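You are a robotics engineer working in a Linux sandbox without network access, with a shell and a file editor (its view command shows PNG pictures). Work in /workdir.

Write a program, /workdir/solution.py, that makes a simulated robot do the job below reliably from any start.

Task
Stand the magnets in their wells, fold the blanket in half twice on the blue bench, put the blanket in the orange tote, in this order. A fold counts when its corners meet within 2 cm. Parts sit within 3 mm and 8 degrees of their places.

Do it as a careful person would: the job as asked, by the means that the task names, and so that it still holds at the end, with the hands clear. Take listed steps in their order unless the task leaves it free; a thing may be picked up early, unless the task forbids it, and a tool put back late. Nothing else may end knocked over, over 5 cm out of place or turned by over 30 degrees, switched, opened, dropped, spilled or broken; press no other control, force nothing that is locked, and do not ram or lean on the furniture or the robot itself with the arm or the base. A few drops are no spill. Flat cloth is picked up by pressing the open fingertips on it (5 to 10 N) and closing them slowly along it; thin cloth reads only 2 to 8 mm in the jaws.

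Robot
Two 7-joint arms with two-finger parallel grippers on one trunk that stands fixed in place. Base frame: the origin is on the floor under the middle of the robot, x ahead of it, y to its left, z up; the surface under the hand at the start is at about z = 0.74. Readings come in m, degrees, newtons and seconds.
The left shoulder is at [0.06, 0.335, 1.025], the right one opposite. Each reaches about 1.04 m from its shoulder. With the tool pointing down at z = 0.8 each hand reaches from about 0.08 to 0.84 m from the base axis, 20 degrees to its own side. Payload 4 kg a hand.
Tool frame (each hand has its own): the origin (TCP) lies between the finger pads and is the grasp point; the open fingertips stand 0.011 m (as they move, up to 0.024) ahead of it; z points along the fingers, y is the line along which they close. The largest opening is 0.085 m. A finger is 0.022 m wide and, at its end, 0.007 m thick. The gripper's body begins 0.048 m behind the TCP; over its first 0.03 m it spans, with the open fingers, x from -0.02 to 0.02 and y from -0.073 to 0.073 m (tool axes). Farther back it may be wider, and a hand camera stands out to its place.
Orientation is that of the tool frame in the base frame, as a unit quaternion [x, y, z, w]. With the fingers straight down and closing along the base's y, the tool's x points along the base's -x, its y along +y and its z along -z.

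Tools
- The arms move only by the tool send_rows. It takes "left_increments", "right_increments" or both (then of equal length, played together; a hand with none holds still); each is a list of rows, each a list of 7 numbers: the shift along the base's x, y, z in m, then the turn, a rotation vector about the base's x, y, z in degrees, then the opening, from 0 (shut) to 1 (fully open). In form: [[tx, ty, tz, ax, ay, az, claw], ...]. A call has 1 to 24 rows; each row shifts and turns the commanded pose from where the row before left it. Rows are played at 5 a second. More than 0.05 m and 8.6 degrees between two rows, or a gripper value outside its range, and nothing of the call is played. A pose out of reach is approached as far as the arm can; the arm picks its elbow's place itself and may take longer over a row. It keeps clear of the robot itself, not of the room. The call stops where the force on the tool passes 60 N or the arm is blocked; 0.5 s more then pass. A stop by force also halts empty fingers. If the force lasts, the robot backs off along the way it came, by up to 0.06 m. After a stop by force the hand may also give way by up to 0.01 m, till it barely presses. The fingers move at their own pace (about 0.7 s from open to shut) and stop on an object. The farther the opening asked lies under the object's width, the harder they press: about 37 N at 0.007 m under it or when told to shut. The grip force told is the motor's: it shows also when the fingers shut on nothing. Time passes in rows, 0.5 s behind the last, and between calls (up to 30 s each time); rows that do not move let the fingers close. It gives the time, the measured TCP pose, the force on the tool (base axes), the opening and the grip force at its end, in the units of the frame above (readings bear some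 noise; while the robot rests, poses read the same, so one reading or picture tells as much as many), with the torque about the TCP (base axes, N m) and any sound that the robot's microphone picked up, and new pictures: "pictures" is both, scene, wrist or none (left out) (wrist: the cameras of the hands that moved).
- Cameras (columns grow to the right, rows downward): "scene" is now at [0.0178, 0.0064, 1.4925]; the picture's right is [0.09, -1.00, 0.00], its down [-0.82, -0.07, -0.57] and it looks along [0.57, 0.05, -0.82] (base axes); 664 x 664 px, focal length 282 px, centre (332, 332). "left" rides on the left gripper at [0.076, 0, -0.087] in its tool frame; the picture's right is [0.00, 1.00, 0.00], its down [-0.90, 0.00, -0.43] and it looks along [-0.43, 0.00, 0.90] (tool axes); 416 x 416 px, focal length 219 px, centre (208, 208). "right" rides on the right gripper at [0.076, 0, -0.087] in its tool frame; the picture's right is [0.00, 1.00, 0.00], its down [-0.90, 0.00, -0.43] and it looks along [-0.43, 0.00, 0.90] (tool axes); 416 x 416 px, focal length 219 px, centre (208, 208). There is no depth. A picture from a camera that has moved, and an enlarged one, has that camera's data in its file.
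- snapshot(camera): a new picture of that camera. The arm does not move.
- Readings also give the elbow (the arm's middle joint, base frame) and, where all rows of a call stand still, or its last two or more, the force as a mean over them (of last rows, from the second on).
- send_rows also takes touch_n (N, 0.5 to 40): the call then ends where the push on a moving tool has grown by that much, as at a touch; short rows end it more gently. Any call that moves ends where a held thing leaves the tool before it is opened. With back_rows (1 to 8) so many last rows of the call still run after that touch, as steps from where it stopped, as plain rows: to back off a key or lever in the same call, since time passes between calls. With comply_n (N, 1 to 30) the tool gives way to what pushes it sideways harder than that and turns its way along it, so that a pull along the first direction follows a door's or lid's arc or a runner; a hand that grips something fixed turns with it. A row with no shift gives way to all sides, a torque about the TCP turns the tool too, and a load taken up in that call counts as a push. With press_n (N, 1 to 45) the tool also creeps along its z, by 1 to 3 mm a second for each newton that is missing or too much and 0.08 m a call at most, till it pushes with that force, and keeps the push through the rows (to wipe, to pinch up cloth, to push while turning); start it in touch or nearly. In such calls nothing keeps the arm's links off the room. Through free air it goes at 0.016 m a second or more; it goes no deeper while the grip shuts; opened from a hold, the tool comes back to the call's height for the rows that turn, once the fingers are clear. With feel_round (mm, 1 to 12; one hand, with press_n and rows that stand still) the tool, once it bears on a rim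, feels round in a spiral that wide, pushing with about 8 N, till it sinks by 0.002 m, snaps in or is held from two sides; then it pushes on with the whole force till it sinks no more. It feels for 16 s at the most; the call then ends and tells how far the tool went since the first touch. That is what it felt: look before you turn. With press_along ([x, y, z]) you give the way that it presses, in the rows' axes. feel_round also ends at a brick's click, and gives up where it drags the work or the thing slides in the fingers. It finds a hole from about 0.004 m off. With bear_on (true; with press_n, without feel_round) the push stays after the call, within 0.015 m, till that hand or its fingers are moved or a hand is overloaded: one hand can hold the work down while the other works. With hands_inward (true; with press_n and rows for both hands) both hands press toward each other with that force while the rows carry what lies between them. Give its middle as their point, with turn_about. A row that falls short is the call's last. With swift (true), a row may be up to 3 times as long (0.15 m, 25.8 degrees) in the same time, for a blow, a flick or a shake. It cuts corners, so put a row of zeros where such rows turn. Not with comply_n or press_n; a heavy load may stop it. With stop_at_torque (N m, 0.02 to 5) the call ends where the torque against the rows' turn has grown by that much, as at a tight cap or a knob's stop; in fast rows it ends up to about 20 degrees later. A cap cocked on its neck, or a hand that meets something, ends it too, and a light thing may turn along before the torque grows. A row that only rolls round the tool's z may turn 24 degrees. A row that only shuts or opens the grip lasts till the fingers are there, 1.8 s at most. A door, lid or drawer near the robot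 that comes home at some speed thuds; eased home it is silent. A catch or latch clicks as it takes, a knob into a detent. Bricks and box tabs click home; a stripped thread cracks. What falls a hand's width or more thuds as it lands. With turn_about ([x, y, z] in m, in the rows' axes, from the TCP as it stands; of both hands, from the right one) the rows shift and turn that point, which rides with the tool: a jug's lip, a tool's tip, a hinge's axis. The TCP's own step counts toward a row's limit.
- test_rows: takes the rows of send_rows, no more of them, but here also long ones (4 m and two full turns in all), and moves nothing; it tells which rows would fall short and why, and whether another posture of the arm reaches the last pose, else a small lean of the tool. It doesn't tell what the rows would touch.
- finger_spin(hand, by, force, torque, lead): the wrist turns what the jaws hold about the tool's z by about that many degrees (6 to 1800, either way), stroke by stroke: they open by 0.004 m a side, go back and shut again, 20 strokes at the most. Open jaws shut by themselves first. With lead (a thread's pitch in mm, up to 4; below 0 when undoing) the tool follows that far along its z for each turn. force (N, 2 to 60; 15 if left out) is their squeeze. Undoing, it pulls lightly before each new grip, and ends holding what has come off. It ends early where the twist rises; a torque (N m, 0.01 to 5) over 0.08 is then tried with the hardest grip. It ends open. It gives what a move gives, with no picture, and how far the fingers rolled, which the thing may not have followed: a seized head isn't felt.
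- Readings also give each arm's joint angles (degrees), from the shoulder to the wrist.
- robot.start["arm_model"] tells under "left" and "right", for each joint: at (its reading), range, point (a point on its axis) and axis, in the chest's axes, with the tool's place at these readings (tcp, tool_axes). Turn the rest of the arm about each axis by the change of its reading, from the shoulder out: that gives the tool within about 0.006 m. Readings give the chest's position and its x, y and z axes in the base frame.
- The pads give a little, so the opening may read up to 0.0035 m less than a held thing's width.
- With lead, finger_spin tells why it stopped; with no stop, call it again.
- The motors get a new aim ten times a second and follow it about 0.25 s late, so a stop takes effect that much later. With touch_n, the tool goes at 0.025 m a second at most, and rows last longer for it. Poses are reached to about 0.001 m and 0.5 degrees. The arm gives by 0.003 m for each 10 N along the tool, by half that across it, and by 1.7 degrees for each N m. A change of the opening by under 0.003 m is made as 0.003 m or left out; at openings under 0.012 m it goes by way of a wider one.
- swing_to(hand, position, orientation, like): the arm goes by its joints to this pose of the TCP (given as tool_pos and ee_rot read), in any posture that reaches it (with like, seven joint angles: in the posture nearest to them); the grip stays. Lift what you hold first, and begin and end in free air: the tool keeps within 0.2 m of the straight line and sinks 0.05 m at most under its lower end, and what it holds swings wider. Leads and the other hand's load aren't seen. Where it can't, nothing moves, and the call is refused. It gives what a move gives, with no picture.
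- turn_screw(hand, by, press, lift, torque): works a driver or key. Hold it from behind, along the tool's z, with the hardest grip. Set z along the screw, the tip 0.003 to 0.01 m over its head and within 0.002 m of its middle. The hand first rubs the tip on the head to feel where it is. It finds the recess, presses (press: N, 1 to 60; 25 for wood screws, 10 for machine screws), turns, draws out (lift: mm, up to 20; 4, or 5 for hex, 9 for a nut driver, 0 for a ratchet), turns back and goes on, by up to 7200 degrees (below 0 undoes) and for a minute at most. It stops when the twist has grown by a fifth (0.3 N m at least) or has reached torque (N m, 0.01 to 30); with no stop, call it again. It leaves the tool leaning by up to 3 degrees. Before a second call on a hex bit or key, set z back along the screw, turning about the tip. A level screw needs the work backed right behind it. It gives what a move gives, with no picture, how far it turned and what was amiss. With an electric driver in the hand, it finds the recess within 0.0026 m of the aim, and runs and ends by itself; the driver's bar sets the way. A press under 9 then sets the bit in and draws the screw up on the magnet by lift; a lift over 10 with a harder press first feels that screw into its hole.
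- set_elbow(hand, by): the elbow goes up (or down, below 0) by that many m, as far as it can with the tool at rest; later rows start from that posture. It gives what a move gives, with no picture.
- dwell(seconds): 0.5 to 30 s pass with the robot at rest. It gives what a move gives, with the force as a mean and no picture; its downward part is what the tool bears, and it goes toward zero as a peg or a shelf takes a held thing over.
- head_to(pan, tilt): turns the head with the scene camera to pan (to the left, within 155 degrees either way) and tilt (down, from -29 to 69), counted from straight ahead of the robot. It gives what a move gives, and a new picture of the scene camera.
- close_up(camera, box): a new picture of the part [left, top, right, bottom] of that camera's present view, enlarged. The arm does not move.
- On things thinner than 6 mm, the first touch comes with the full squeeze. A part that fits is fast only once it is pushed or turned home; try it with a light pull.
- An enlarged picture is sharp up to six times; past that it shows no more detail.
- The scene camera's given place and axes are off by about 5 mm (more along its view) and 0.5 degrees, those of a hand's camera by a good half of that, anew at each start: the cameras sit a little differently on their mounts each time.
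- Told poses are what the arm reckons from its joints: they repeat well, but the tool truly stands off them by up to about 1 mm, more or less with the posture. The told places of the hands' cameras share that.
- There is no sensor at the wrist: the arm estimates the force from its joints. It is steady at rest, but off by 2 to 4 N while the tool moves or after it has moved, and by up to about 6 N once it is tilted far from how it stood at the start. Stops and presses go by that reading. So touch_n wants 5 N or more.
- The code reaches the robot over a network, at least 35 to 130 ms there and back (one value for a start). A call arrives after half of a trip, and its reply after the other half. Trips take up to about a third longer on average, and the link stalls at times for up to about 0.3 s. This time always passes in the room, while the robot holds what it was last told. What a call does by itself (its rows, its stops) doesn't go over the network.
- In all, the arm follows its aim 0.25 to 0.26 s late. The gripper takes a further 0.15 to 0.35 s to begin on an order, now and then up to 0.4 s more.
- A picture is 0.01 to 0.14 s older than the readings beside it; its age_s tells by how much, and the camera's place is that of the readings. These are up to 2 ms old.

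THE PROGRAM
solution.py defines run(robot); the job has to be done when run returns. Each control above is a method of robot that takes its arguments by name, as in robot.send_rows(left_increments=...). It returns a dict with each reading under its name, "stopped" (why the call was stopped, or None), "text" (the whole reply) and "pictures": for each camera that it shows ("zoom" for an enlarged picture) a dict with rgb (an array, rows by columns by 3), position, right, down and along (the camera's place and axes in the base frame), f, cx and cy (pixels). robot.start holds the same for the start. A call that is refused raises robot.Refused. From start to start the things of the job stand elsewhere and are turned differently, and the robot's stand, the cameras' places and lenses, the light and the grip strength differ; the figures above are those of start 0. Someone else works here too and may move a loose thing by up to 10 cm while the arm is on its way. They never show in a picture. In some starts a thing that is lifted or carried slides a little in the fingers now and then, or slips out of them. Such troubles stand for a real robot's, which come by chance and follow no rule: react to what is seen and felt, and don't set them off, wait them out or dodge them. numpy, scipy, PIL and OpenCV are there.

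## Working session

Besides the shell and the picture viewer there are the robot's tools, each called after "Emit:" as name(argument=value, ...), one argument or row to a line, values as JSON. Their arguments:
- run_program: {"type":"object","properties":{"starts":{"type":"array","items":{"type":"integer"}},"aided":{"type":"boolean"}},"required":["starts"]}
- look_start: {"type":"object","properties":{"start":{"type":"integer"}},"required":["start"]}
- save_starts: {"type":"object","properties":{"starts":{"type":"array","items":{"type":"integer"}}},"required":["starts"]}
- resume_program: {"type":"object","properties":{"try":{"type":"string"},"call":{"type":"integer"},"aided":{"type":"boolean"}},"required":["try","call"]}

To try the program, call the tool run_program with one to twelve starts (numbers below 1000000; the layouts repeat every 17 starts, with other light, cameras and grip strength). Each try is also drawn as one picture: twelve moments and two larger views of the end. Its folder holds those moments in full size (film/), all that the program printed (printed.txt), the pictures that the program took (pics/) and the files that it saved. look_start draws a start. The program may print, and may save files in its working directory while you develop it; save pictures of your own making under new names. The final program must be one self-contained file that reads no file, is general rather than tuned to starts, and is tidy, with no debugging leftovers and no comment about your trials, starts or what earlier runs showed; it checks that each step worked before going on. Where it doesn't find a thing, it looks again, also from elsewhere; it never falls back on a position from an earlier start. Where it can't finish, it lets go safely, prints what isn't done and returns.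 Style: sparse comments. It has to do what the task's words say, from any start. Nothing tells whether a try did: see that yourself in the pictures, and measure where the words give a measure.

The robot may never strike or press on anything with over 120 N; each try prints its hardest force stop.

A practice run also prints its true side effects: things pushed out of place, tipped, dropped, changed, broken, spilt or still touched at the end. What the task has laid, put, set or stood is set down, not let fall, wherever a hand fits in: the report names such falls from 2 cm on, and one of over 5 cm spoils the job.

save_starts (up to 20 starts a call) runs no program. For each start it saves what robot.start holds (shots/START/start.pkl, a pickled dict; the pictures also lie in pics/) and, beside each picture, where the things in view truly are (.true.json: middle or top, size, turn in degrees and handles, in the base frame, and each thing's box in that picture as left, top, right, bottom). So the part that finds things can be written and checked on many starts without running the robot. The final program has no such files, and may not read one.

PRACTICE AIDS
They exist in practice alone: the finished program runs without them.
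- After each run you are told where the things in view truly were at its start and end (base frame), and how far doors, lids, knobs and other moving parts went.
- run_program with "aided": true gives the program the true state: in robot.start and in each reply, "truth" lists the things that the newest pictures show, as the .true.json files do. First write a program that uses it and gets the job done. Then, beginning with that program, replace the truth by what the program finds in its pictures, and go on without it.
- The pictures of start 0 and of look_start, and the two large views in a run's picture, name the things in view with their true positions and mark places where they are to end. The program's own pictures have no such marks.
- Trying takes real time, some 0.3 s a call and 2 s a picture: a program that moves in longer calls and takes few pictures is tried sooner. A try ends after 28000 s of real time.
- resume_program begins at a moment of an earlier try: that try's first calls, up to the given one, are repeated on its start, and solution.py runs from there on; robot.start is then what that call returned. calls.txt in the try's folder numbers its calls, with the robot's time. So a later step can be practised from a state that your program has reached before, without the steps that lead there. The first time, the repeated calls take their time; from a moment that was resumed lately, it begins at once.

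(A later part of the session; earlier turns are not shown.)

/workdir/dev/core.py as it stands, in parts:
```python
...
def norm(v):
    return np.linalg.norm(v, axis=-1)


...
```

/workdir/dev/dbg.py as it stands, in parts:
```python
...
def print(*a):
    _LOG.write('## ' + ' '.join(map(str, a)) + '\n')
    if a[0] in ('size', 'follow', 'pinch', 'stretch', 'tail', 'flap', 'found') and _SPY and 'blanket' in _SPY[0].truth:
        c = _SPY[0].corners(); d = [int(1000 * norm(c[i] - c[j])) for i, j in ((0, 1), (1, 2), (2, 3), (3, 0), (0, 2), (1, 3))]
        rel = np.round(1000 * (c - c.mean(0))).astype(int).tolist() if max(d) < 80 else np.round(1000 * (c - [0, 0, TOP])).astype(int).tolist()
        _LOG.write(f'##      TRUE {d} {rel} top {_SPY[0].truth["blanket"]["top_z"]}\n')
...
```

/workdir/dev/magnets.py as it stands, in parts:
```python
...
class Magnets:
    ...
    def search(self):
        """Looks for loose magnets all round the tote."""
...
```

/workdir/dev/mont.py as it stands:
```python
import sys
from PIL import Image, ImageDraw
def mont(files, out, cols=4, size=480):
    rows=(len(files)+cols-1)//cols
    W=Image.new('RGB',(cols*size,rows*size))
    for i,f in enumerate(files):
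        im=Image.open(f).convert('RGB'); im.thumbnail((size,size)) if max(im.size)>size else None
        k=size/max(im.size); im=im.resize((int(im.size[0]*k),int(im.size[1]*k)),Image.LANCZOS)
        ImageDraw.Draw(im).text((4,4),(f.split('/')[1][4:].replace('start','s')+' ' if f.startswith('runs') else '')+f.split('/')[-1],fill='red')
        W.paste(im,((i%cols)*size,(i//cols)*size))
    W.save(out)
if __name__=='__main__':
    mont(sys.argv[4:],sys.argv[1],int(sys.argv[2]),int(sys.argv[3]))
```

Emit:
resume_program(
  try="068_start53",
  call=63,
  aided=true,
)

```text
start 53: the program ran to its end; ended at 322 s after 56 calls; force stops 0; side effects: none; picture: runs/092_start53/film.png
truly, at the start (base frame, m): magnet middle [0.494, -0.23, 0.757], turned -92.0 degrees; magnet middle [0.55, -0.253, 0.757], turned 2.0 degrees; magnet middle [0.622, -0.236, 0.757], turned -80.0 degrees; magnet middle [0.886, -0.148, 0.757], turned -121.0 degrees; magnet middle [0.778, -0.253, 0.757], turned -119.0 degrees; blanket middle [0.64, 0.321, 0.765], its own corners [[0.501, 0.353, 0.741], [0.606, 0.287, 0.741], [0.72, 0.382, 0.741], [0.679, 0.27, 0.756]], 19% lying open; blue bench top [0.725, 0.434, 0.74], turned 90.0 degrees; orange tote top [0.648, -0.065, 0.744], turned -90.0 degrees; small wire spool middle [0.55, -0.428, 0.769], turned -90.0 degrees; tote middle [0.62, -0.065, 0.756], turned -90.0 degrees; spool washer middle [0.66, -0.385, 0.745], turned -90.0 degrees; brake disc middle [0.66, -0.46, 0.745], turned -90.0 degrees
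truly, at the end (base frame, m): magnet middle [0.494, -0.23, 0.757], turned -92.0 degrees; magnet middle [0.55, -0.253, 0.757], turned 2.0 degrees; magnet middle [0.622, -0.236, 0.757], turned -80.0 degrees; magnet middle [0.886, -0.148, 0.757], turned -121.0 degrees; magnet middle [0.778, -0.253, 0.757], turned -119.0 degrees; blanket middle [0.651, -0.061, 0.749], its own corners [[0.536, 0.031, 0.745], [0.542, 0.008, 0.75], [0.54, 0.03, 0.755], [0.53, 0.014, 0.746]], 26% lying open; blue bench top [0.725, 0.434, 0.74], turned 90.0 degrees; orange tote top [0.648, -0.065, 0.744], turned -90.0 degrees; fire grate middle [0.48, 0.7, 0.752], turned 0.0 degrees; small wire spool middle [0.55, -0.428, 0.769], turned -90.0 degrees; spool washer middle [0.66, -0.385, 0.745], turned -90.0 degrees; flue top middle [0.6, 0.697, 0.75], turned -90.0 degrees; brake disc middle [0.66, -0.46, 0.745], turned -90.0 degrees; tote middle [0.62, -0.065, 0.756], turned -90.0 degrees; firebrick liner middle [0.74, 0.674, 0.803], turned -90.0 degrees; firebrick liner middle [0.74, 0.726, 0.803], turned -90.0 degrees
```

```bash
cd /workdir && for r in 091 092; do echo == $r; grep '^##' runs/${r}_start53/log.txt | cut -c1-230 | grep -v -E '## *room'; done
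```

```text
== 091
## rough [(476.4, 'left', 7.5), (1.4, 'right', 0.0)]
## VAR {'grip': 'late'} 6 Mon Dec 28 13:18:32 2026
## shift left None [0.9953 1.     0.9766]
## size [-5.6072 -5.0847] [-1.7733  3.6591] [1.7163 0.8443 0.7866 1.103 ] [0.6749 0.5333 0.4431 0.54   0.6662 0.1802 0.4338 0.1814]
##      TRUE [357, 6, 354, 10, 363, 348] [[448, 546, 1], [435, 189, 1], [434, 183, 1], [442, 537, 1]] top 0.753
## pinch [(0.0115, 8.5)]
##      TRUE [357, 7, 355, 10, 364, 348] [[453, 541, 1], [443, 184, 1], [443, 177, 1], [447, 532, 1]] top 0.761
## lifted [(0.0032, 29.8)]
## lifted [(0.0032, 29.8)]
## found [0.43   0.1751 0.74  ] -0.003700153795808958 -0.006402789477909758
##      TRUE [357, 10, 355, 11, 364, 347] [[470, 535, 1], [431, 180, 1], [433, 172, 7], [463, 526, 1]] top 0.854
## pinch 0.0032 0.0023 [0.4328 0.2044 0.7535]
##      TRUE [349, 15, 345, 9, 354, 340] [[470, 535, 1], [421, 190, 25], [434, 184, 31], [464, 527, 1]] top 0.795
## follow [0.0032, 0.0023]
##      TRUE [190, 13, 190, 10, 196, 183] [[434, 302, 1], [436, 147, 112], [444, 148, 123], [429, 293, 1]] top 0.874
## found [0.6622 0.3147 0.74  ] [0.4347 0.2997 0.74  ] -0.004419373301246254 0.25
##      TRUE [190, 13, 190, 10, 196, 183] [[434, 302, 1], [436, 147, 112], [444, 148, 123], [429, 293, 1]] top 0.874
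## follow [0.0032, 0.0023]
##      TRUE [47, 13, 53, 9, 56, 42] [[-7, 19, -18], [4, -15, 13], [15, -16, 21], [-11, 10, -18]] top 0.788
## smooth [(20.0, -15.0, 0.0), (20.0, -15.0, 0.0), (40.0, -15.0, 0.0), (40.0, -15.0, 0.2), (30.0, -30.0, 0.1)]
## RES fold2 [[-6, 1, -3], [7, -4, 2], [10, 12, 5], [-11, -8, -3]] worst 30 mid [440, 305, 744] [0.026, 0.0405] 0.766 0.26
## shift right None [0.9671 1.     0.9969]
## tote [ 0.6182 -0.0656  0.74  ] 0.17428280413150787 0.3444691598415375 0.22805260121822357 True
## shift left None [0.9953 1.     0.9766]
## size [-0.5247 -1.2802] [-3.9921 12.2509] [2.0722 1.6586 1.8653 1.0903] [0.6664 0.3084 0.4294 0.312  0.6751 0.1386 0.4392 0.126 ]
##      TRUE [14, 16, 30, 10, 20, 19] [[-6, 0, -3], [7, -4, 2], [9, 12, 5], [-11, -9, -3]] top 0.766
## shift left None [0.9953 1.     0.9766]
## tips [[10.0, 11.0], [2.5, -7.5], [1.5, -6.0]]
## shift left None [0.9953 1.     0.9766]
## tips [[16.0, 13.5], [20.5, -3.5], [-1.0, 18.0]]
## found stagger far [ 8.5 18.5] near [21.5 21.5] overshoot 16.501797772306098
##      TRUE [14, 16, 30, 10, 20, 19] [[-6, 0, -3], [7, -4, 2], [9, 12, 5], [-11, -9, -3]] top 0.766
## pinch [(0.0163, 8.6)]
##      TRUE [14, 16, 29, 10, 20, 18] [[-6, 1, -4], [7, -4, 1], [8, 13, 5], [-10, -10, -4]] top 0.772
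## lifted [(0.0087, 29.1)]
## lifted [(0.0039, 15.2)]
## pinch 0.06 0.0032 [0.5536 0.1925 0.7664]
##      TRUE [12, 19, 29, 9, 20, 16] [[-5, 0, -3], [6, -5, 1], [8, 14, 4], [-9, -9, -3]] top 0.801
## follow [0.06, 0.0032]
##      TRUE [26, 24, 25, 17, 15, 15] [[-4, 10, -4], [4, -14, 2], [9, 10, 5], [-9, -7, -2]] top 0.807
## shift right None [0.9671 1.     0.9969]
## size [ 16.6145 -10.1771] [ 5.0662 14.5114] [2.1141 1.0009 0.9392 1.5633] [ 0.7825  0.0379  0.5284  0.0325  0.7721 -0.1408  0.5453 -0.1552]
##      TRUE [26, 24, 25, 17, 15, 14] [[-4, 10, -4], [4, -14, 2], [9, 10, 5], [-8, -7, -3]] top 0.775
## shift left [-0.0016  0.0007 -0.0004] [0.9953 1.     0.9766]
## tips [[4.0, 30.5], [14.5, 1.0], [4.5, 24.0]]
## tips [[14.5, 25.0], [10.0, -1.0], [3.5, 15.5]]
## found stagger far [10.5 29.5] near [11. 26.] overshoot 21.022797069558347
##      TRUE [26, 24, 25, 17, 15, 14] [[-4, 10, -4], [4, -14, 2], [9, 10, 5], [-8, -7, -3]] top 0.775
## RES tote [[-4, 11, -4], [3, -14, 2], [9, 10, 5], [-9, -6, -3]] worst 26 mid [542, 24, 749] [0.0849, 0.0851] 0.775 0.26
== 092
## rough [(476.4, 'left', 7.5), (1.4, 'right', 0.0)]
## VAR {'grip': 'regrip'} 8 Mon Dec 28 13:31:36 2026
## shift left None [0.9966 1.     0.9757]
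## size [-5.5616 -4.5264] [-1.5615  3.9576] [1.758  0.8495 0.8593 1.0297] [0.6756 0.5574 0.4438 0.5644 0.6669 0.2041 0.4339 0.2056]
##      TRUE [357, 6, 354, 10, 363, 348] [[448, 570, 1], [436, 213, 1], [435, 207, 1], [443, 561, 1]] top 0.753
## pinch [(0.0115, 6.6)]
##      TRUE [357, 7, 355, 10, 364, 348] [[453, 560, 1], [457, 203, 1], [456, 196, 1], [448, 551, 1]] top 0.768
## lifted [(0.0032, 12.9)]
## lifted [(0.0032, 13.2)]
## found [0.444  0.1933 0.74  ] 0.010102637983103457 -0.012240062439960734
##      TRUE [355, 7, 354, 9, 362, 347] [[471, 555, 1], [448, 200, 1], [446, 193, 1], [465, 547, 1]] top 0.853
## pinch 0.0032 0.0023 [0.447  0.2233 0.7535]
##      TRUE [349, 8, 347, 10, 356, 340] [[470, 555, 1], [433, 208, 26], [430, 202, 32], [464, 546, 1]] top 0.793
## follow [0.0032, 0.0023]
##      TRUE [191, 7, 186, 10, 193, 184] [[432, 302, 1], [431, 146, 112], [426, 147, 117], [427, 293, 1]] top 0.87
## found [0.6601 0.3168 0.74  ] [0.4322 0.3003 0.74  ] -0.004463788667656093 0.275
##      TRUE [191, 7, 186, 10, 193, 184] [[432, 302, 1], [431, 146, 112], [426, 147, 117], [427, 293, 1]] top 0.87
## follow [0.0032, 0.0028]
##      TRUE [44, 7, 44, 10, 50, 38] [[-2, 18, -18], [6, -12, 14], [3, -14, 21], [-6, 8, -17]] top 0.781
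## smooth [(20.0, -15.0, 0.0), (20.0, -15.0, 0.0), (30.0, -15.0, 0.1), (40.0, -15.0, 0.2), (30.0, -30.0, 0.1)]
## RES fold2 [[-2, -2, -3], [6, -2, 2], [3, 14, 3], [-7, -10, -2]] worst 27 mid [434, 303, 744] [0.0253, 0.04] 0.765 0.27
## shift right None [0.9644 1.     0.9958]
## tote [ 0.6183 -0.0656  0.74  ] 0.16363538801670074 0.34471020102500916 0.22816970944404602 True
## shift left None [0.9966 1.     0.9757]
## size [-4.8911 -2.0171] [ 1.8209 12.7852] [2.9264 1.6425 0.8858 0.8186] [0.6599 0.3162 0.4273 0.3118 0.6727 0.1408 0.4377 0.1253]
##      TRUE [9, 16, 26, 10, 17, 16] [[-2, -2, -3], [7, -2, 2], [2, 14, 3], [-7, -11, -2]] top 0.765
## shift left None [0.9966 1.     0.9757]
## tips [[-4.0, 12.0], [-1.5, 1.5], [-4.5, 8.5]]
## shift left None [0.9966 1.     0.9757]
## tips [[10.5, 14.5], [9.0, -3.5], [-1.5, 22.0]]
## found stagger far [ 3.  10.5] near [12.  25.5] overshoot 17.570411508776925
##      TRUE [9, 16, 26, 10, 17, 16] [[-2, -2, -3], [7, -2, 2], [2, 14, 3], [-7, -11, -2]] top 0.765
## pinch [(0.0161, 7.9)]
##      TRUE [9, 17, 27, 9, 18, 15] [[-2, -2, -3], [6, -2, 2], [1, 15, 3], [-6, -11, -2]] top 0.77
## lifted [(0.0076, 14.3)]
## lifted [(0.0069, 11.2)]
## pinch 0.0605 0.0032 [0.551  0.1932 0.7665]
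##      TRUE [9, 19, 27, 9, 18, 14] [[-2, -2, -3], [6, -4, 2], [1, 16, 3], [-6, -11, -2]] top 0.801
## follow [0.0605, 0.0032]
##      TRUE [24, 22, 21, 19, 10, 12] [[0, 10, -4], [5, -12, 1], [3, 9, 6], [-6, -8, -3]] top 0.807
## shift right None [0.9644 1.     0.9958]
## size [ 5.7972 -7.0531] [ 0.1239 12.4857] [1.7535 1.1909 0.7216 1.4369] [ 0.7688  0.0257  0.5256  0.0314  0.7667 -0.1484  0.5363 -0.1548]
##      TRUE [24, 22, 20, 18, 10, 14] [[-1, 10, -4], [5, -13, 1], [3, 9, 6], [-7, -7, -3]] top 0.771
## shift left [-0.0015  0.0008 -0.0001] [0.9966 1.     0.9757]
## tips [[-1.0, 14.5], [3.0, -0.5], [-2.0, 11.0]]
## tips [[13.5, 23.0], [11.0, 0.5], [2.5, 19.0]]
## found stagger far [ 5. 15.] near [11.  22.5] overshoot 16.971301968089886
##      TRUE [24, 22, 20, 18, 10, 14] [[-1, 10, -4], [5, -13, 1], [3, 9, 6], [-7, -7, -3]] top 0.771
## RES tote [[0, 10, -4], [4, -13, 1], [4, 9, 6], [-7, -6, -3]] worst 24 mid [537, 21, 749] [0.0851, 0.0849] 0.771 0.26
```

```bash
cd /workdir && cat runs/092_start53/calls.txt | tail -62 | cut -c1-150; ls runs/092_start53/pics | grep png | tail -50
```

```text
58 170.9 s send_rows
59 175.9 s send_rows
60 177.1 s send_rows
61 179.6 s send_rows
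62 183.4 s send_rows
63 187.7 s send_rows
64 192.7 s send_rows
65 197.5 s send_rows
66 199.1 s send_rows
67 201.9 s send_rows
68 203.8 s send_rows
69 208.8 s send_rows
70 211.5 s send_rows
71 215.3 s send_rows
72 216.8 s send_rows
73 218.2 s send_rows
74 220.4 s send_rows
75 221.9 s send_rows
76 222.9 s send_rows
77 225.1 s send_rows
78 225.1 s snapshot
79 228.5 s send_rows
80 231.7 s send_rows
81 233.1 s send_rows
82 234.9 s send_rows
83 236.7 s send_rows
84 242.1 s send_rows
85 245.2 s send_rows
86 246.3 s send_rows
87 249.3 s send_rows
88 252.6 s send_rows
89 254.2 s send_rows
90 257.8 s send_rows
91 258.5 s send_rows
92 261.9 s send_rows
93 265.2 s send_rows
94 267.4 s send_rows
95 267.4 s close_up
96 269.7 s send_rows
97 269.8 s close_up
98 273.0 s send_rows
99 274.6 s send_rows
100 275.9 s send_rows
101 278.1 s send_rows
102 279.7 s send_rows
103 280.6 s send_rows
104 282.6 s send_rows
105 285.8 s send_rows
106 288.1 s send_rows
107 289.7 s send_rows
108 294.0 s send_rows
109 295.8 s send_rows
110 298.0 s send_rows
111 303.1 s send_rows
112 304.5 s send_rows
113 307.3 s send_rows
114 309.7 s send_rows
115 314.6 s send_rows
116 314.7 s close_up
117 317.4 s send_rows
118 317.5 s close_up
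119 321.6 s send_rows
087_left.png
087_right.png
088_left.png
088_right.png
088_scene.png
094_left.png
094_scene.png
095_left.png
104_right.png
111_left.png
111_right.png
120_left.png
120_right.png
122_left.png
122_right.png
123_left.png
124_zoom.png
125_left.png
126_zoom.png
135_right.png
140_right.png
142_right.png
145_left.png
145_right.png
147_left.png
147_right.png
148_zoom.png
149_left.png
150_zoom.png
151_left.png
151_scene.png
```

```bash
cd /workdir && P=runs/092_start53/pics && python3 dev/mont.py v/a.png 4 400 $P/111_left.png $P/111_right.png $P/122_left.png $P/123_left.png $P/124_zoom.png $P/125_left.png $P/126_zoom.png $P/135_right.png $P/140_right.png $P/142_right.png $P/148_zoom.png $P/150_zoom.png
```

```text
(no output)
```

View /workdir/v/a.png

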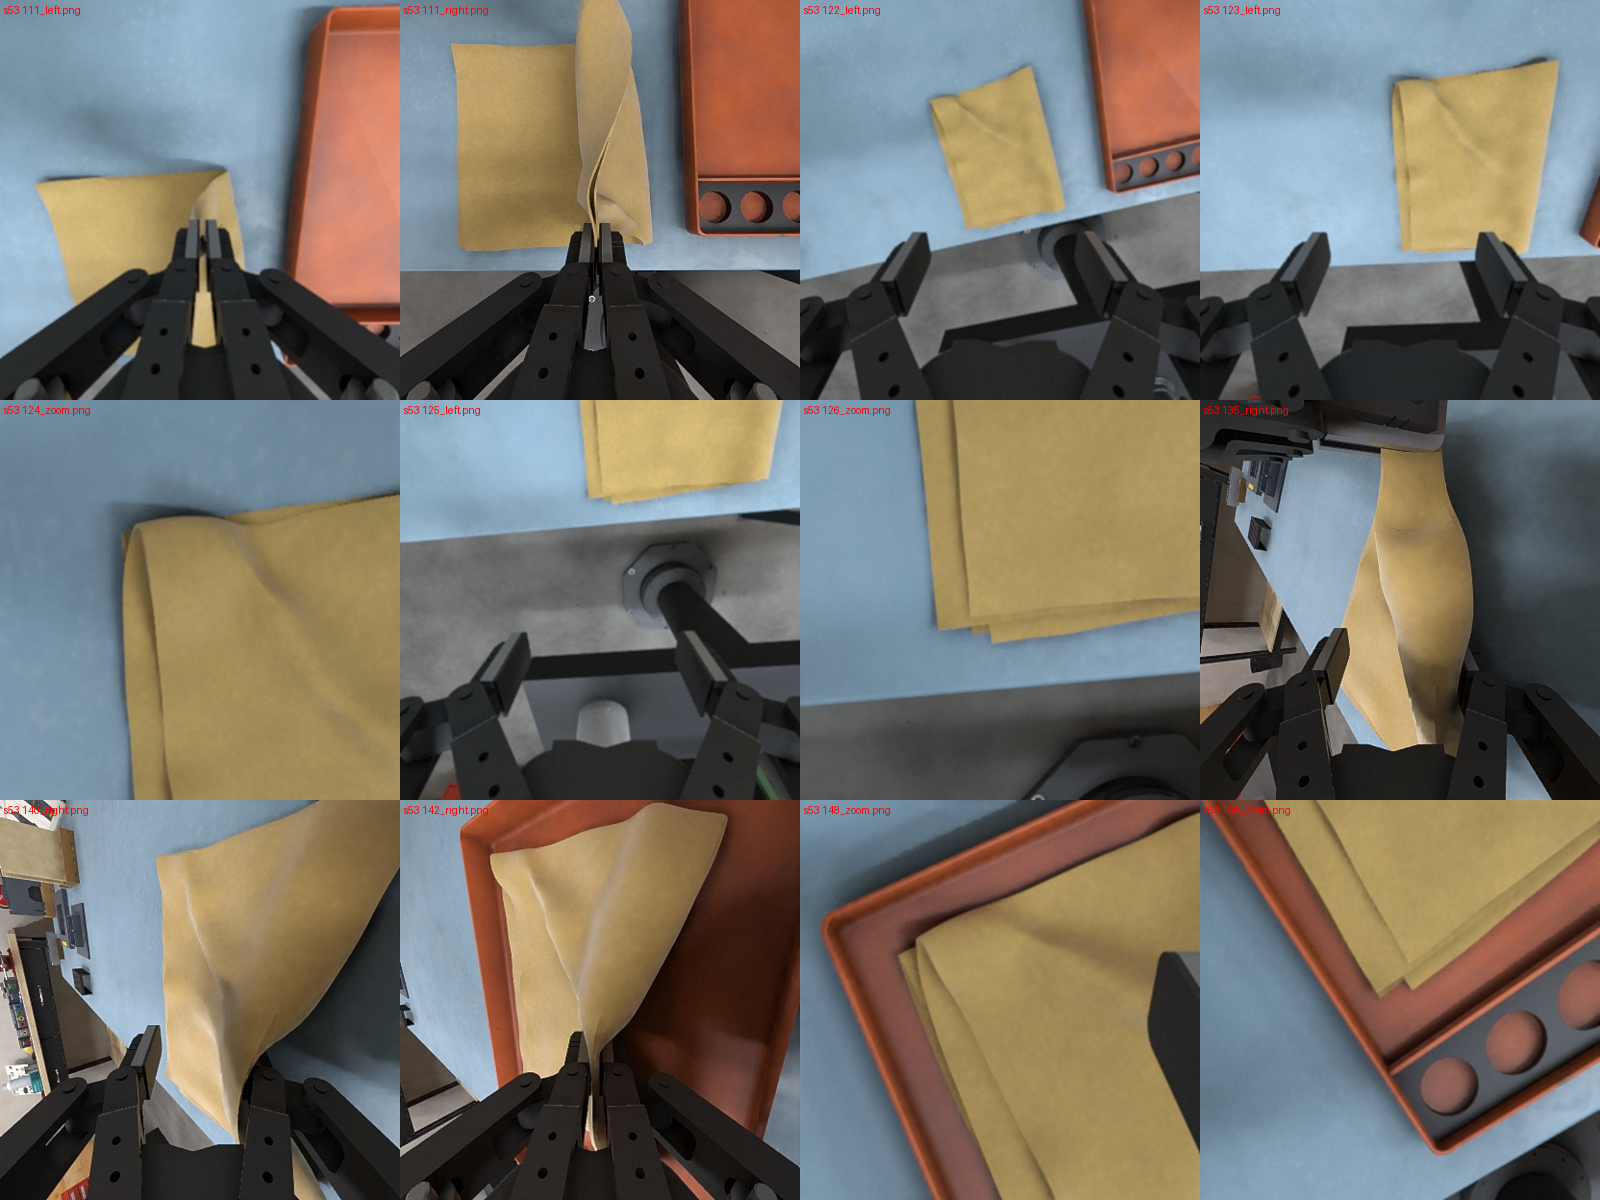

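```bash
cd /workdir && for d in runs/090_start* runs/08[5-9]_start*; do n=$(grep -n 'STAGE quarter' $d/log.txt 2>/dev/null | tail -1 | cut -d: -f1); [ -n "$n" ] && { echo == $d; tail -n +$n $d/log.txt | grep '^##' | grep -v -E '## *(room|shift)' | cut -c1-170 | head -22; }; done; diff <(sed -n '/def take_packet/,/def fold_and_store/p' dev/cloth_v090.py) <(sed -n '/def take_packet/,/def fold_and_store/p' dev/cloth.py) | grep '^<'
```

```text
== runs/090_start100
## STAGE quarter 397.8
## tote [ 0.6233 -0.263   0.74  ] -0.13458251953125533 0.34686359763145447 0.22963637113571167 True
## size [11.271   0.8526] [10.4449  2.5376] [0.9035 2.3083 1.0621 1.2531] [0.667  0.2697 0.4182 0.2651 0.6588 0.0854 0.4205 0.0885]
##      TRUE [22, 10, 13, 4, 13, 19] [[8, 6, -2], [-10, -9, 3], [-6, 2, 1], [8, 2, 0]] top 0.759
## pinch [(0.0168, 10.2)]
##      TRUE [25, 13, 12, 5, 14, 21] [[7, 7, -3], [-10, -11, 2], [-5, 1, 1], [7, 2, -1]] top 0.765
## lifted [(0.0076, 13.0)]
## lifted [(0.0068, 11.2)]
## pinch 0.0068 0.0044 [0.5411 0.1476 0.7679]
##      TRUE [28, 15, 11, 5, 15, 23] [[7, 10, -3], [-8, -15, 2], [-5, 1, 1], [6, 5, -1]] top 0.809
## follow [0.0604, 0.0044]
##      TRUE [44, 12, 19, 12, 31, 32] [[4, 21, -3], [-5, -22, 2], [-2, -10, 0], [3, 9, -1]] top 0.803
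## size [ 9.8762 -6.7924] [ 2.4497 24.173 ] [1.9531 2.8877 1.1691 1.8554] [ 0.7723 -0.1564  0.5249 -0.1599  0.7684 -0.3328  0.539  -0.3575]
##      TRUE [42, 12, 18, 12, 30, 30] [[5, 21, -3], [-6, -20, 2], [-1, -9, 0], [3, 9, -1]] top 0.772
## STAGE done 444.0
## tote [ 0.6239 -0.2621  0.74  ] -0.3431167602539116 0.34485605359077454 0.22933833301067352 True
## survey 5 0 0 [4, 1, 2, 1, 1]
== runs/090_start86
## STAGE quarter 518.3
## tote [ 0.5209 -0.2663  0.74  ] -0.12429809570311967 0.34523582458496094 0.22855640947818756 True
## size [18.5818 -1.3528] [7.1063 3.4128] [0.8115 0.9985 1.5782 0.8625] [0.6308 0.2656 0.3748 0.2674 0.6195 0.0849 0.3834 0.0902]
##      TRUE [12, 5, 37, 24, 18, 31] [[-6, 4, 0], [6, 5, -4], [11, 8, -5], [-12, -18, 9]] top 0.762
## pinch [(0.0157, 9.7)]
##      TRUE [13, 5, 38, 25, 18, 33] [[-6, 4, 0], [7, 6, -4], [11, 9, -5], [-11, -19, 10]] top 0.767
## lifted [(0.0039, 24.9)]
## lifted [(0.0039, 25.0)]
## pinch 0.0039 0.0039 [0.5032 0.147  0.7682]
##      TRUE [11, 5, 38, 26, 16, 34] [[-5, 3, 1], [4, 8, -4], [8, 11, -5], [-8, -22, 8]] top 0.809
## follow [0.0596, 0.0039]
##      TRUE [22, 5, 50, 24, 26, 46] [[-4, -6, -1], [3, 15, -4], [7, 18, -5], [-6, -28, 8]] top 0.806
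## Traceback (most recent call last):
== runs/090_start87
## STAGE quarter 428.1
## tote [ 0.6192 -0.0628  0.74  ] -0.1409988403320277 0.34561946988105774 0.22844557464122772 True
## size [18.2649  3.9555] [10.4495 -1.3562] [0.8147 2.1469 0.9956 1.2884] [0.6709 0.3699 0.4162 0.3463 0.6647 0.1855 0.4235 0.1738]
##      TRUE [26, 8, 17, 2, 18, 24] [[7, 1, -9], [-9, -4, 11], [-4, 1, 6], [7, 2, -7]] top 0.763
## pinch [(0.016, 7.4)]
##      TRUE [26, 11, 16, 2, 18, 24] [[8, 4, -8], [-8, -8, 9], [-6, 2, 4], [7, 4, -6]] top 0.766
## lifted [(0.0072, 12.8)]
## lifted [(0.0072, 12.5)]
## pinch 0.0067 0.004 [0.5414 0.2395 0.7678]
##      TRUE [18, 10, 11, 2, 13, 16] [[6, 2, -5], [-7, -7, 5], [-5, 3, 2], [5, 2, -3]] top 0.808
## follow [0.0605, 0.004]
##      TRUE [14, 11, 7, 2, 8, 14] [[4, 1, -3], [-6, -8, 2], [-3, 3, 1], [4, 2, -1]] top 0.805
## size [ 8.4358 -6.4783] [2.5446 6.8911] [3.3165 0.7623 1.4104 1.0781] [ 0.775   0.0276  0.5291  0.0236  0.7686 -0.1488  0.5377 -0.1571]
##      TRUE [15, 11, 6, 2, 8, 14] [[5, 2, -3], [-6, -8, 3], [-2, 3, 2], [4, 3, -1]] top 0.764
## STAGE done 473.6
## tote [ 0.6198 -0.0623  0.74  ] -0.13256835937499645 0.34608161449432373 0.22881153225898743 True
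## survey 5 0 0 [1, 2, 2, 2, 2]
== runs/090_start88
## STAGE quarter 517.3
## tote [ 0.6199 -0.1612  0.74  ] 0.041373547166584146 0.3459104597568512 0.2284814566373825 True
## size [3.5828 2.6693] [-17.1704  -6.9877] [0.8733 3.4894 4.4563 0.6889] [0.6783 0.2502 0.4384 0.2746 0.6641 0.094  0.4244 0.1082]
##      TRUE [34, 4, 21, 29, 32, 25] [[15, -2, 18], [-3, -6, -12], [-3, -2, -10], [-10, 11, 6]] top 0.776
## pinch [(0.0151, 9.7)]
##      TRUE [35, 5, 24, 30, 34, 28] [[17, -2, 15], [-3, -5, -14], [-4, 0, -12], [-11, 8, 10]] top 0.776
## lifted [(0.0073, 6.0)]
## lifted [(0.0031, 20.8)]
## pinch 0.0031 0.0044 [0.5479 0.1614 0.7681]
##      TRUE [51, 4, 35, 33, 51, 36] [[25, -10, 17], [-11, -1, -18], [-12, 3, -17], [-4, 7, 17]] top 0.81
## Traceback (most recent call last):
== runs/090_start91
## STAGE quarter 480.2
## tote [ 0.6212 -0.0649  0.74  ] -0.4287948608398455 0.3467239439487457 0.22925759851932526 True
## size [-6.6821 24.0501] [2.5093 7.4866] [1.0853 7.5675 2.2312 0.7282] [0.6566 0.3229 0.4284 0.3576 0.6295 0.1484 0.3706 0.1856]
##      TRUE [85, 84, 10, 5, 13, 80] [[423, 359, 1], [405, 277, 16], [428, 358, 14], [423, 355, 5]] top 0.777
## pinch [(0.0155, 8.9)]
##      TRUE [88, 86, 9, 3, 11, 85] [[432, 349, 1], [419, 263, 16], [434, 348, 12], [432, 346, 3]] top 0.775
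## lifted [(0.0059, 5.2)]
## lifted [(0.004, 41.0)]
## pinch 0.0037 0.0093 [0.5091 0.2266 0.7673]
##      TRUE [88, 85, 13, 5, 16, 84] [[431, 349, 1], [419, 263, 20], [443, 345, 12], [432, 345, 5]] top 0.809
## follow [0.0595, 0.0096]
##      TRUE [96, 85, 11, 9, 18, 87] [[548, 21, 6], [554, -74, 23], [561, 11, 15], [551, 12, 9]] top 0.806
## size [-1.6028 -0.3793] [17.2044 12.8247] [6.6618 1.8107 1.2869 0.9658] [ 0.7824  0.0336  0.5467  0.0241  0.7876 -0.1575  0.5506 -0.1627]
##      TRUE [96, 86, 11, 10, 18, 86] [[545, 23, 6], [550, -72, 22], [558, 14, 15], [548, 14, 10]] top 0.78
## STAGE done 524.3
## tote [ 0.6209 -0.0647  0.74  ] -0.393714904785158 0.3461381793022156 0.22886110842227936 True
## survey 5 0 0 [3, 1, 2, 2, 1]
== runs/090_start92
## STAGE quarter 519.0
## tote [ 0.5191 -0.4662  0.74  ] -0.2677001953124958 0.3470045030117035 0.2290564328432083 True
## size [ 4.7335 -1.3184] [5.4875 9.27  ] [1.0308 1.1159 0.8554 0.7171] [ 0.6713  0.1434  0.4316  0.1784  0.6449 -0.0342  0.4107 -0.0036]
##      TRUE [17, 20, 11, 6, 9, 11] [[5, 3, -3], [-7, -10, 0], [3, 7, 5], [0, -1, -3]] top 0.766
## pinch [(0.0152, 10.8)]
##      TRUE [20, 23, 11, 6, 8, 13] [[5, 4, -2], [-8, -12, -1], [4, 8, 5], [-1, 0, -2]] top 0.77
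## lifted [(0.0047, 42.7)]
## lifted [(0.0047, 42.8)]
## pinch 0.0047 0.004 [0.5366 0.0406 0.7687]
##      TRUE [18, 23, 12, 5, 9, 13] [[4, 3, -3], [-7, -12, 0], [3, 9, 4], [0, -1, -2]] top 0.807
## follow [0.06, 0.0032]
##      TRUE [30, 26, 9, 11, 7, 18] [[4, 11, -1], [-7, -17, -1], [3, 7, 5], [-1, 1, -1]] top 0.808
## Traceback (most recent call last):
<         held = flap.pose(-flap.length / 2, 0.06, 0.028, 10, -50)
<         arms.glide({holder: [eased], scooper: [held]}, step=0.006, ease=False, rest=4, openings={scooper: 0}, close=True)
<         arms.grip([holder], 0.06)
<         arms.go(holder, moved(eased, 0.1 * UP), arms.rest_pose(holder), close=True)
<         arms.go(hand, flap.pose(-flap.length / 2, 0.03, 0.075, 10, -45), *(bed.pose(0, *p, 10, bank) for *p, bank in (
<             (0.24, 0.075, -45), (0.14, 0.075, -45), (0.08, 0.05, -42), (0.06, 0.022, -38))), step=0.02, pictures='wrist')
```

```bash
cd /workdir && ls runs/092_start53/film runs/091_start53/pics | tr '\n' ' '; python3 dev/mont.py v/a.png 3 530 runs/092_start53/pics/135_right.png runs/092_start53/pics/140_right.png runs/092_start53/pics/142_right.png $(ls runs/091_start53/pics/13[4-9]_right.png runs/091_start53/pics/14[0-2]_right.png 2>/dev/null)
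```

```text
runs/091_start53/pics: 087_left.json 087_left.png 087_right.json 087_right.png 088_left.json 088_left.png 088_right.json 088_right.png 088_scene.json 088_scene.png 094_left.json 094_left.png 094_scene.json 094_scene.png 095_left.json 095_left.png 104_right.json 104_right.png 111_left.json 111_left.png 111_right.json 111_right.png 121_left.json 121_left.png 121_right.json 121_right.png 122_left.json 122_left.png 122_right.json 122_right.png 123_left.json 123_left.png 124_zoom.json 124_zoom.png 125_left.json 125_left.png 126_zoom.json 126_zoom.png 135_right.json 135_right.png 140_right.json 140_right.png 142_right.json 142_right.png 146_left.json 146_left.png 146_right.json 146_right.png 147_left.json 147_left.png 147_right.json 147_right.png 148_zoom.json 148_zoom.png 149_left.json 149_left.png 150_zoom.json 150_zoom.png 151_left.json 151_left.png 151_scene.json 151_scene.png  runs/092_start53/film: 00_180s.png 01_193s.png 02_204s.png 03_209s.png 04_220s.png 05_233s.png 06_262s.png 07_276s.png 08_294s.png 09_310s.png 10_322s.png 11_322s.png 
```

View /workdir/v/a.png

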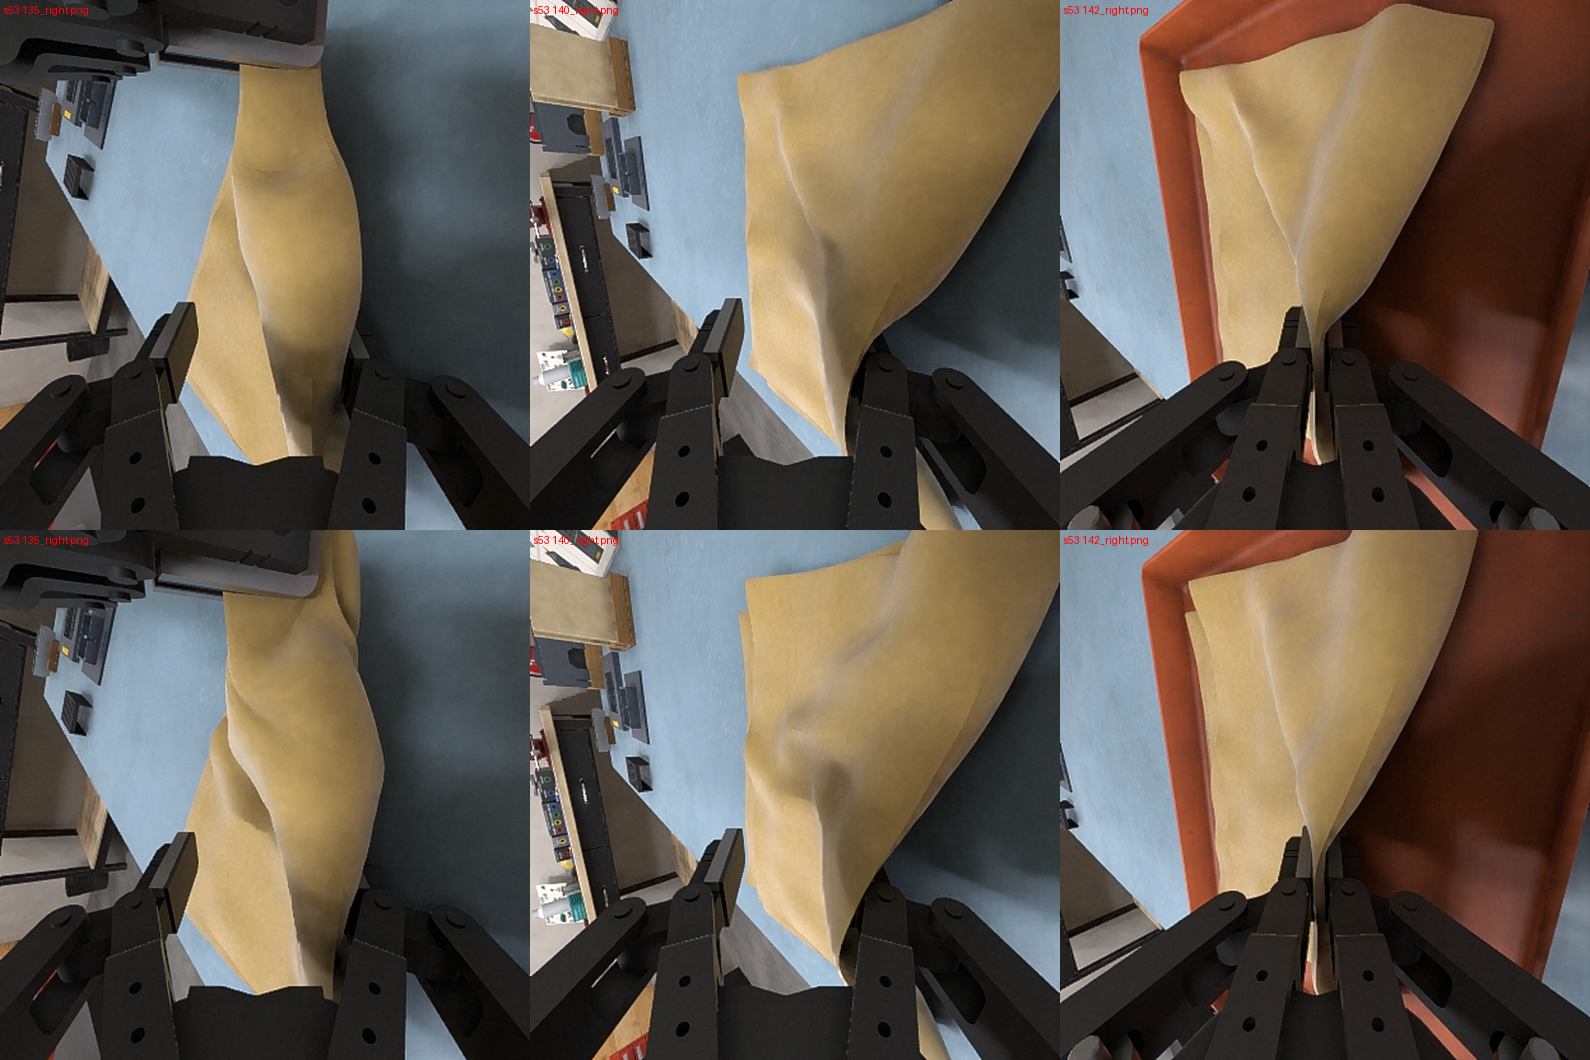

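View /workdir/runs/092_start53/film.png

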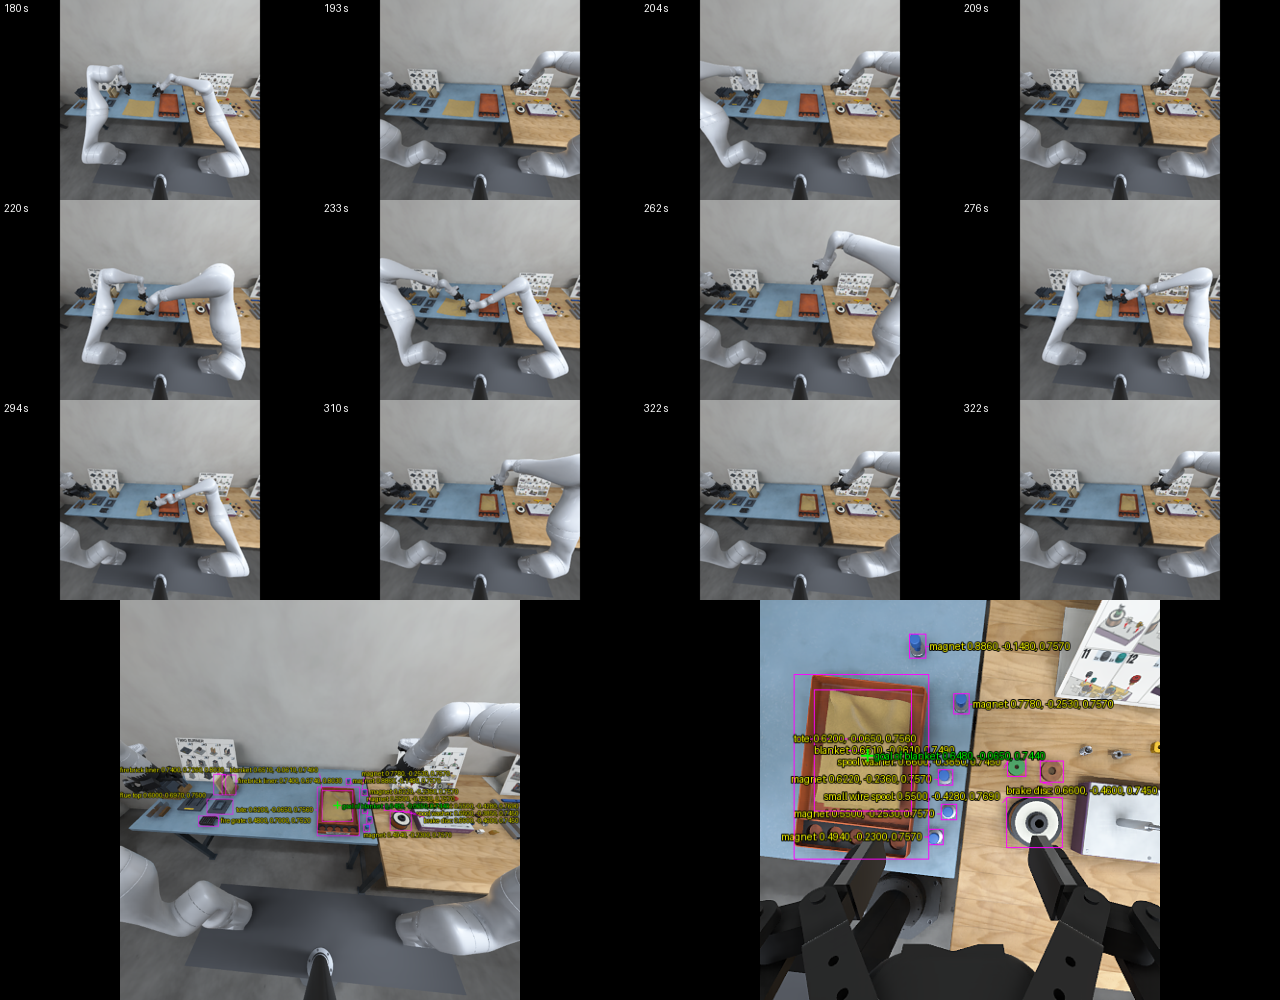

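```bash
cd /workdir && cat > dev/d1.py <<'EOF'
import re,glob,sys,ast,numpy as np
def true(l):
    m=re.search(r'TRUE (\[.*?\]) (\[\[.*\]\])',l); return np.array(ast.literal_eval(m.group(2)),float)
for d in sorted(glob.glob('runs/0[6-9]*_start*')):
    try: L=[l for l in open(d+'/log.txt') if l.startswith('##')]
    except: continue
    flat=None
    for i,l in enumerate(L):
        if 'STAGE flat' in l:
            nx=[k for k in L[i:i+14] if 'TRUE' in k]
            flat=true(nx[0]) if nx else None
        if 'STAGE half' in l and flat is not None:
            nx=[k for k in L[i:i+8] if 'TRUE' in k]
            if not nx: continue
            h=true(nx[0])
            # pairs
            pairs=[(0,3),(1,2)] if np.linalg.norm(h[0]-h[3])<np.linalg.norm(h[0]-h[1]) else [(0,1),(3,2)]
            v=flat[pairs[0][0]]-flat[pairs[0][1]]
            if v[0]<0: pairs=[p[::-1] for p in pairs]; v=-v
            out=[]
            for b,t in sorted(pairs,key=lambda p:-h[p[0]][1]):
                out.append((h[t]-h[b]).astype(int).tolist())
            print(d[5:], 'az %4.0f'%np.degrees(np.arctan2(v[1],v[0])), 'top-bottom left',out[0],'right',out[1])
EOF
python3 dev/d1.py
```

```text
067_start39 az   -1 top-bottom left [0, -5, 2] right [1, -5, 1]
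067_start43 az  -89 top-bottom left [1, -1, -4] right [-7, -10, -20]
067_start46 az  -13 top-bottom left [0, -8, 1] right [-1, -5, 2]
067_start48 az    1 top-bottom left [-3, -6, 1] right [-7, -5, 3]
068_start53 az   -2 top-bottom left [-5, -9, 0] right [-1, -7, 0]
068_start56 az    1 top-bottom left [0, -5, 2] right [-4, -5, 2]
068_start58 az  -89 top-bottom left [0, 2, -7] right [-4, -2, -14]
068_start60 az  -89 top-bottom left [2, -4, -2] right [-1, -3, -2]
068_start63 az   -5 top-bottom left [1, -9, 2] right [-3, -3, 1]
068_start66 az    1 top-bottom left [-1, -2, 1] right [-3, -3, 5]
082_start69 az  -16 top-bottom left [0, -6, 2] right [-14, -21, -2]
082_start70 az  -88 top-bottom left [0, -1, 2] right [-1, -1, 2]
082_start71 az    1 top-bottom left [1, -1, 14] right [0, 2, 2]
082_start73 az    2 top-bottom left [-1, -3, 2] right [-2, -4, 1]
082_start75 az   -1 top-bottom left [0, 4, 2] right [0, 4, 10]
082_start77 az    8 top-bottom left [-2, 5, 0] right [2, 5, 8]
082_start80 az  -12 top-bottom left [1, 1, 2] right [-10, -11, 4]
082_start82 az   -0 top-bottom left [-3, -4, 1] right [-7, -6, 2]
082_start83 az   -5 top-bottom left [-5, 6, 7] right [3, 11, 14]
090_start100 az    2 top-bottom left [1, -4, 2] right [-7, -4, 1]
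090_start86 az   -0 top-bottom left [-4, -4, 0] right [-2, -1, 1]
090_start87 az    1 top-bottom left [0, 1, 1] right [-5, 0, 1]
090_start88 az    2 top-bottom left [0, 4, 1] right [-8, 11, 2]
090_start91 az    4 top-bottom left [2, -5, 3] right [-4, -1, 2]
090_start92 az  -89 top-bottom left [3, 4, -1] right [-1, 5, 0]
```

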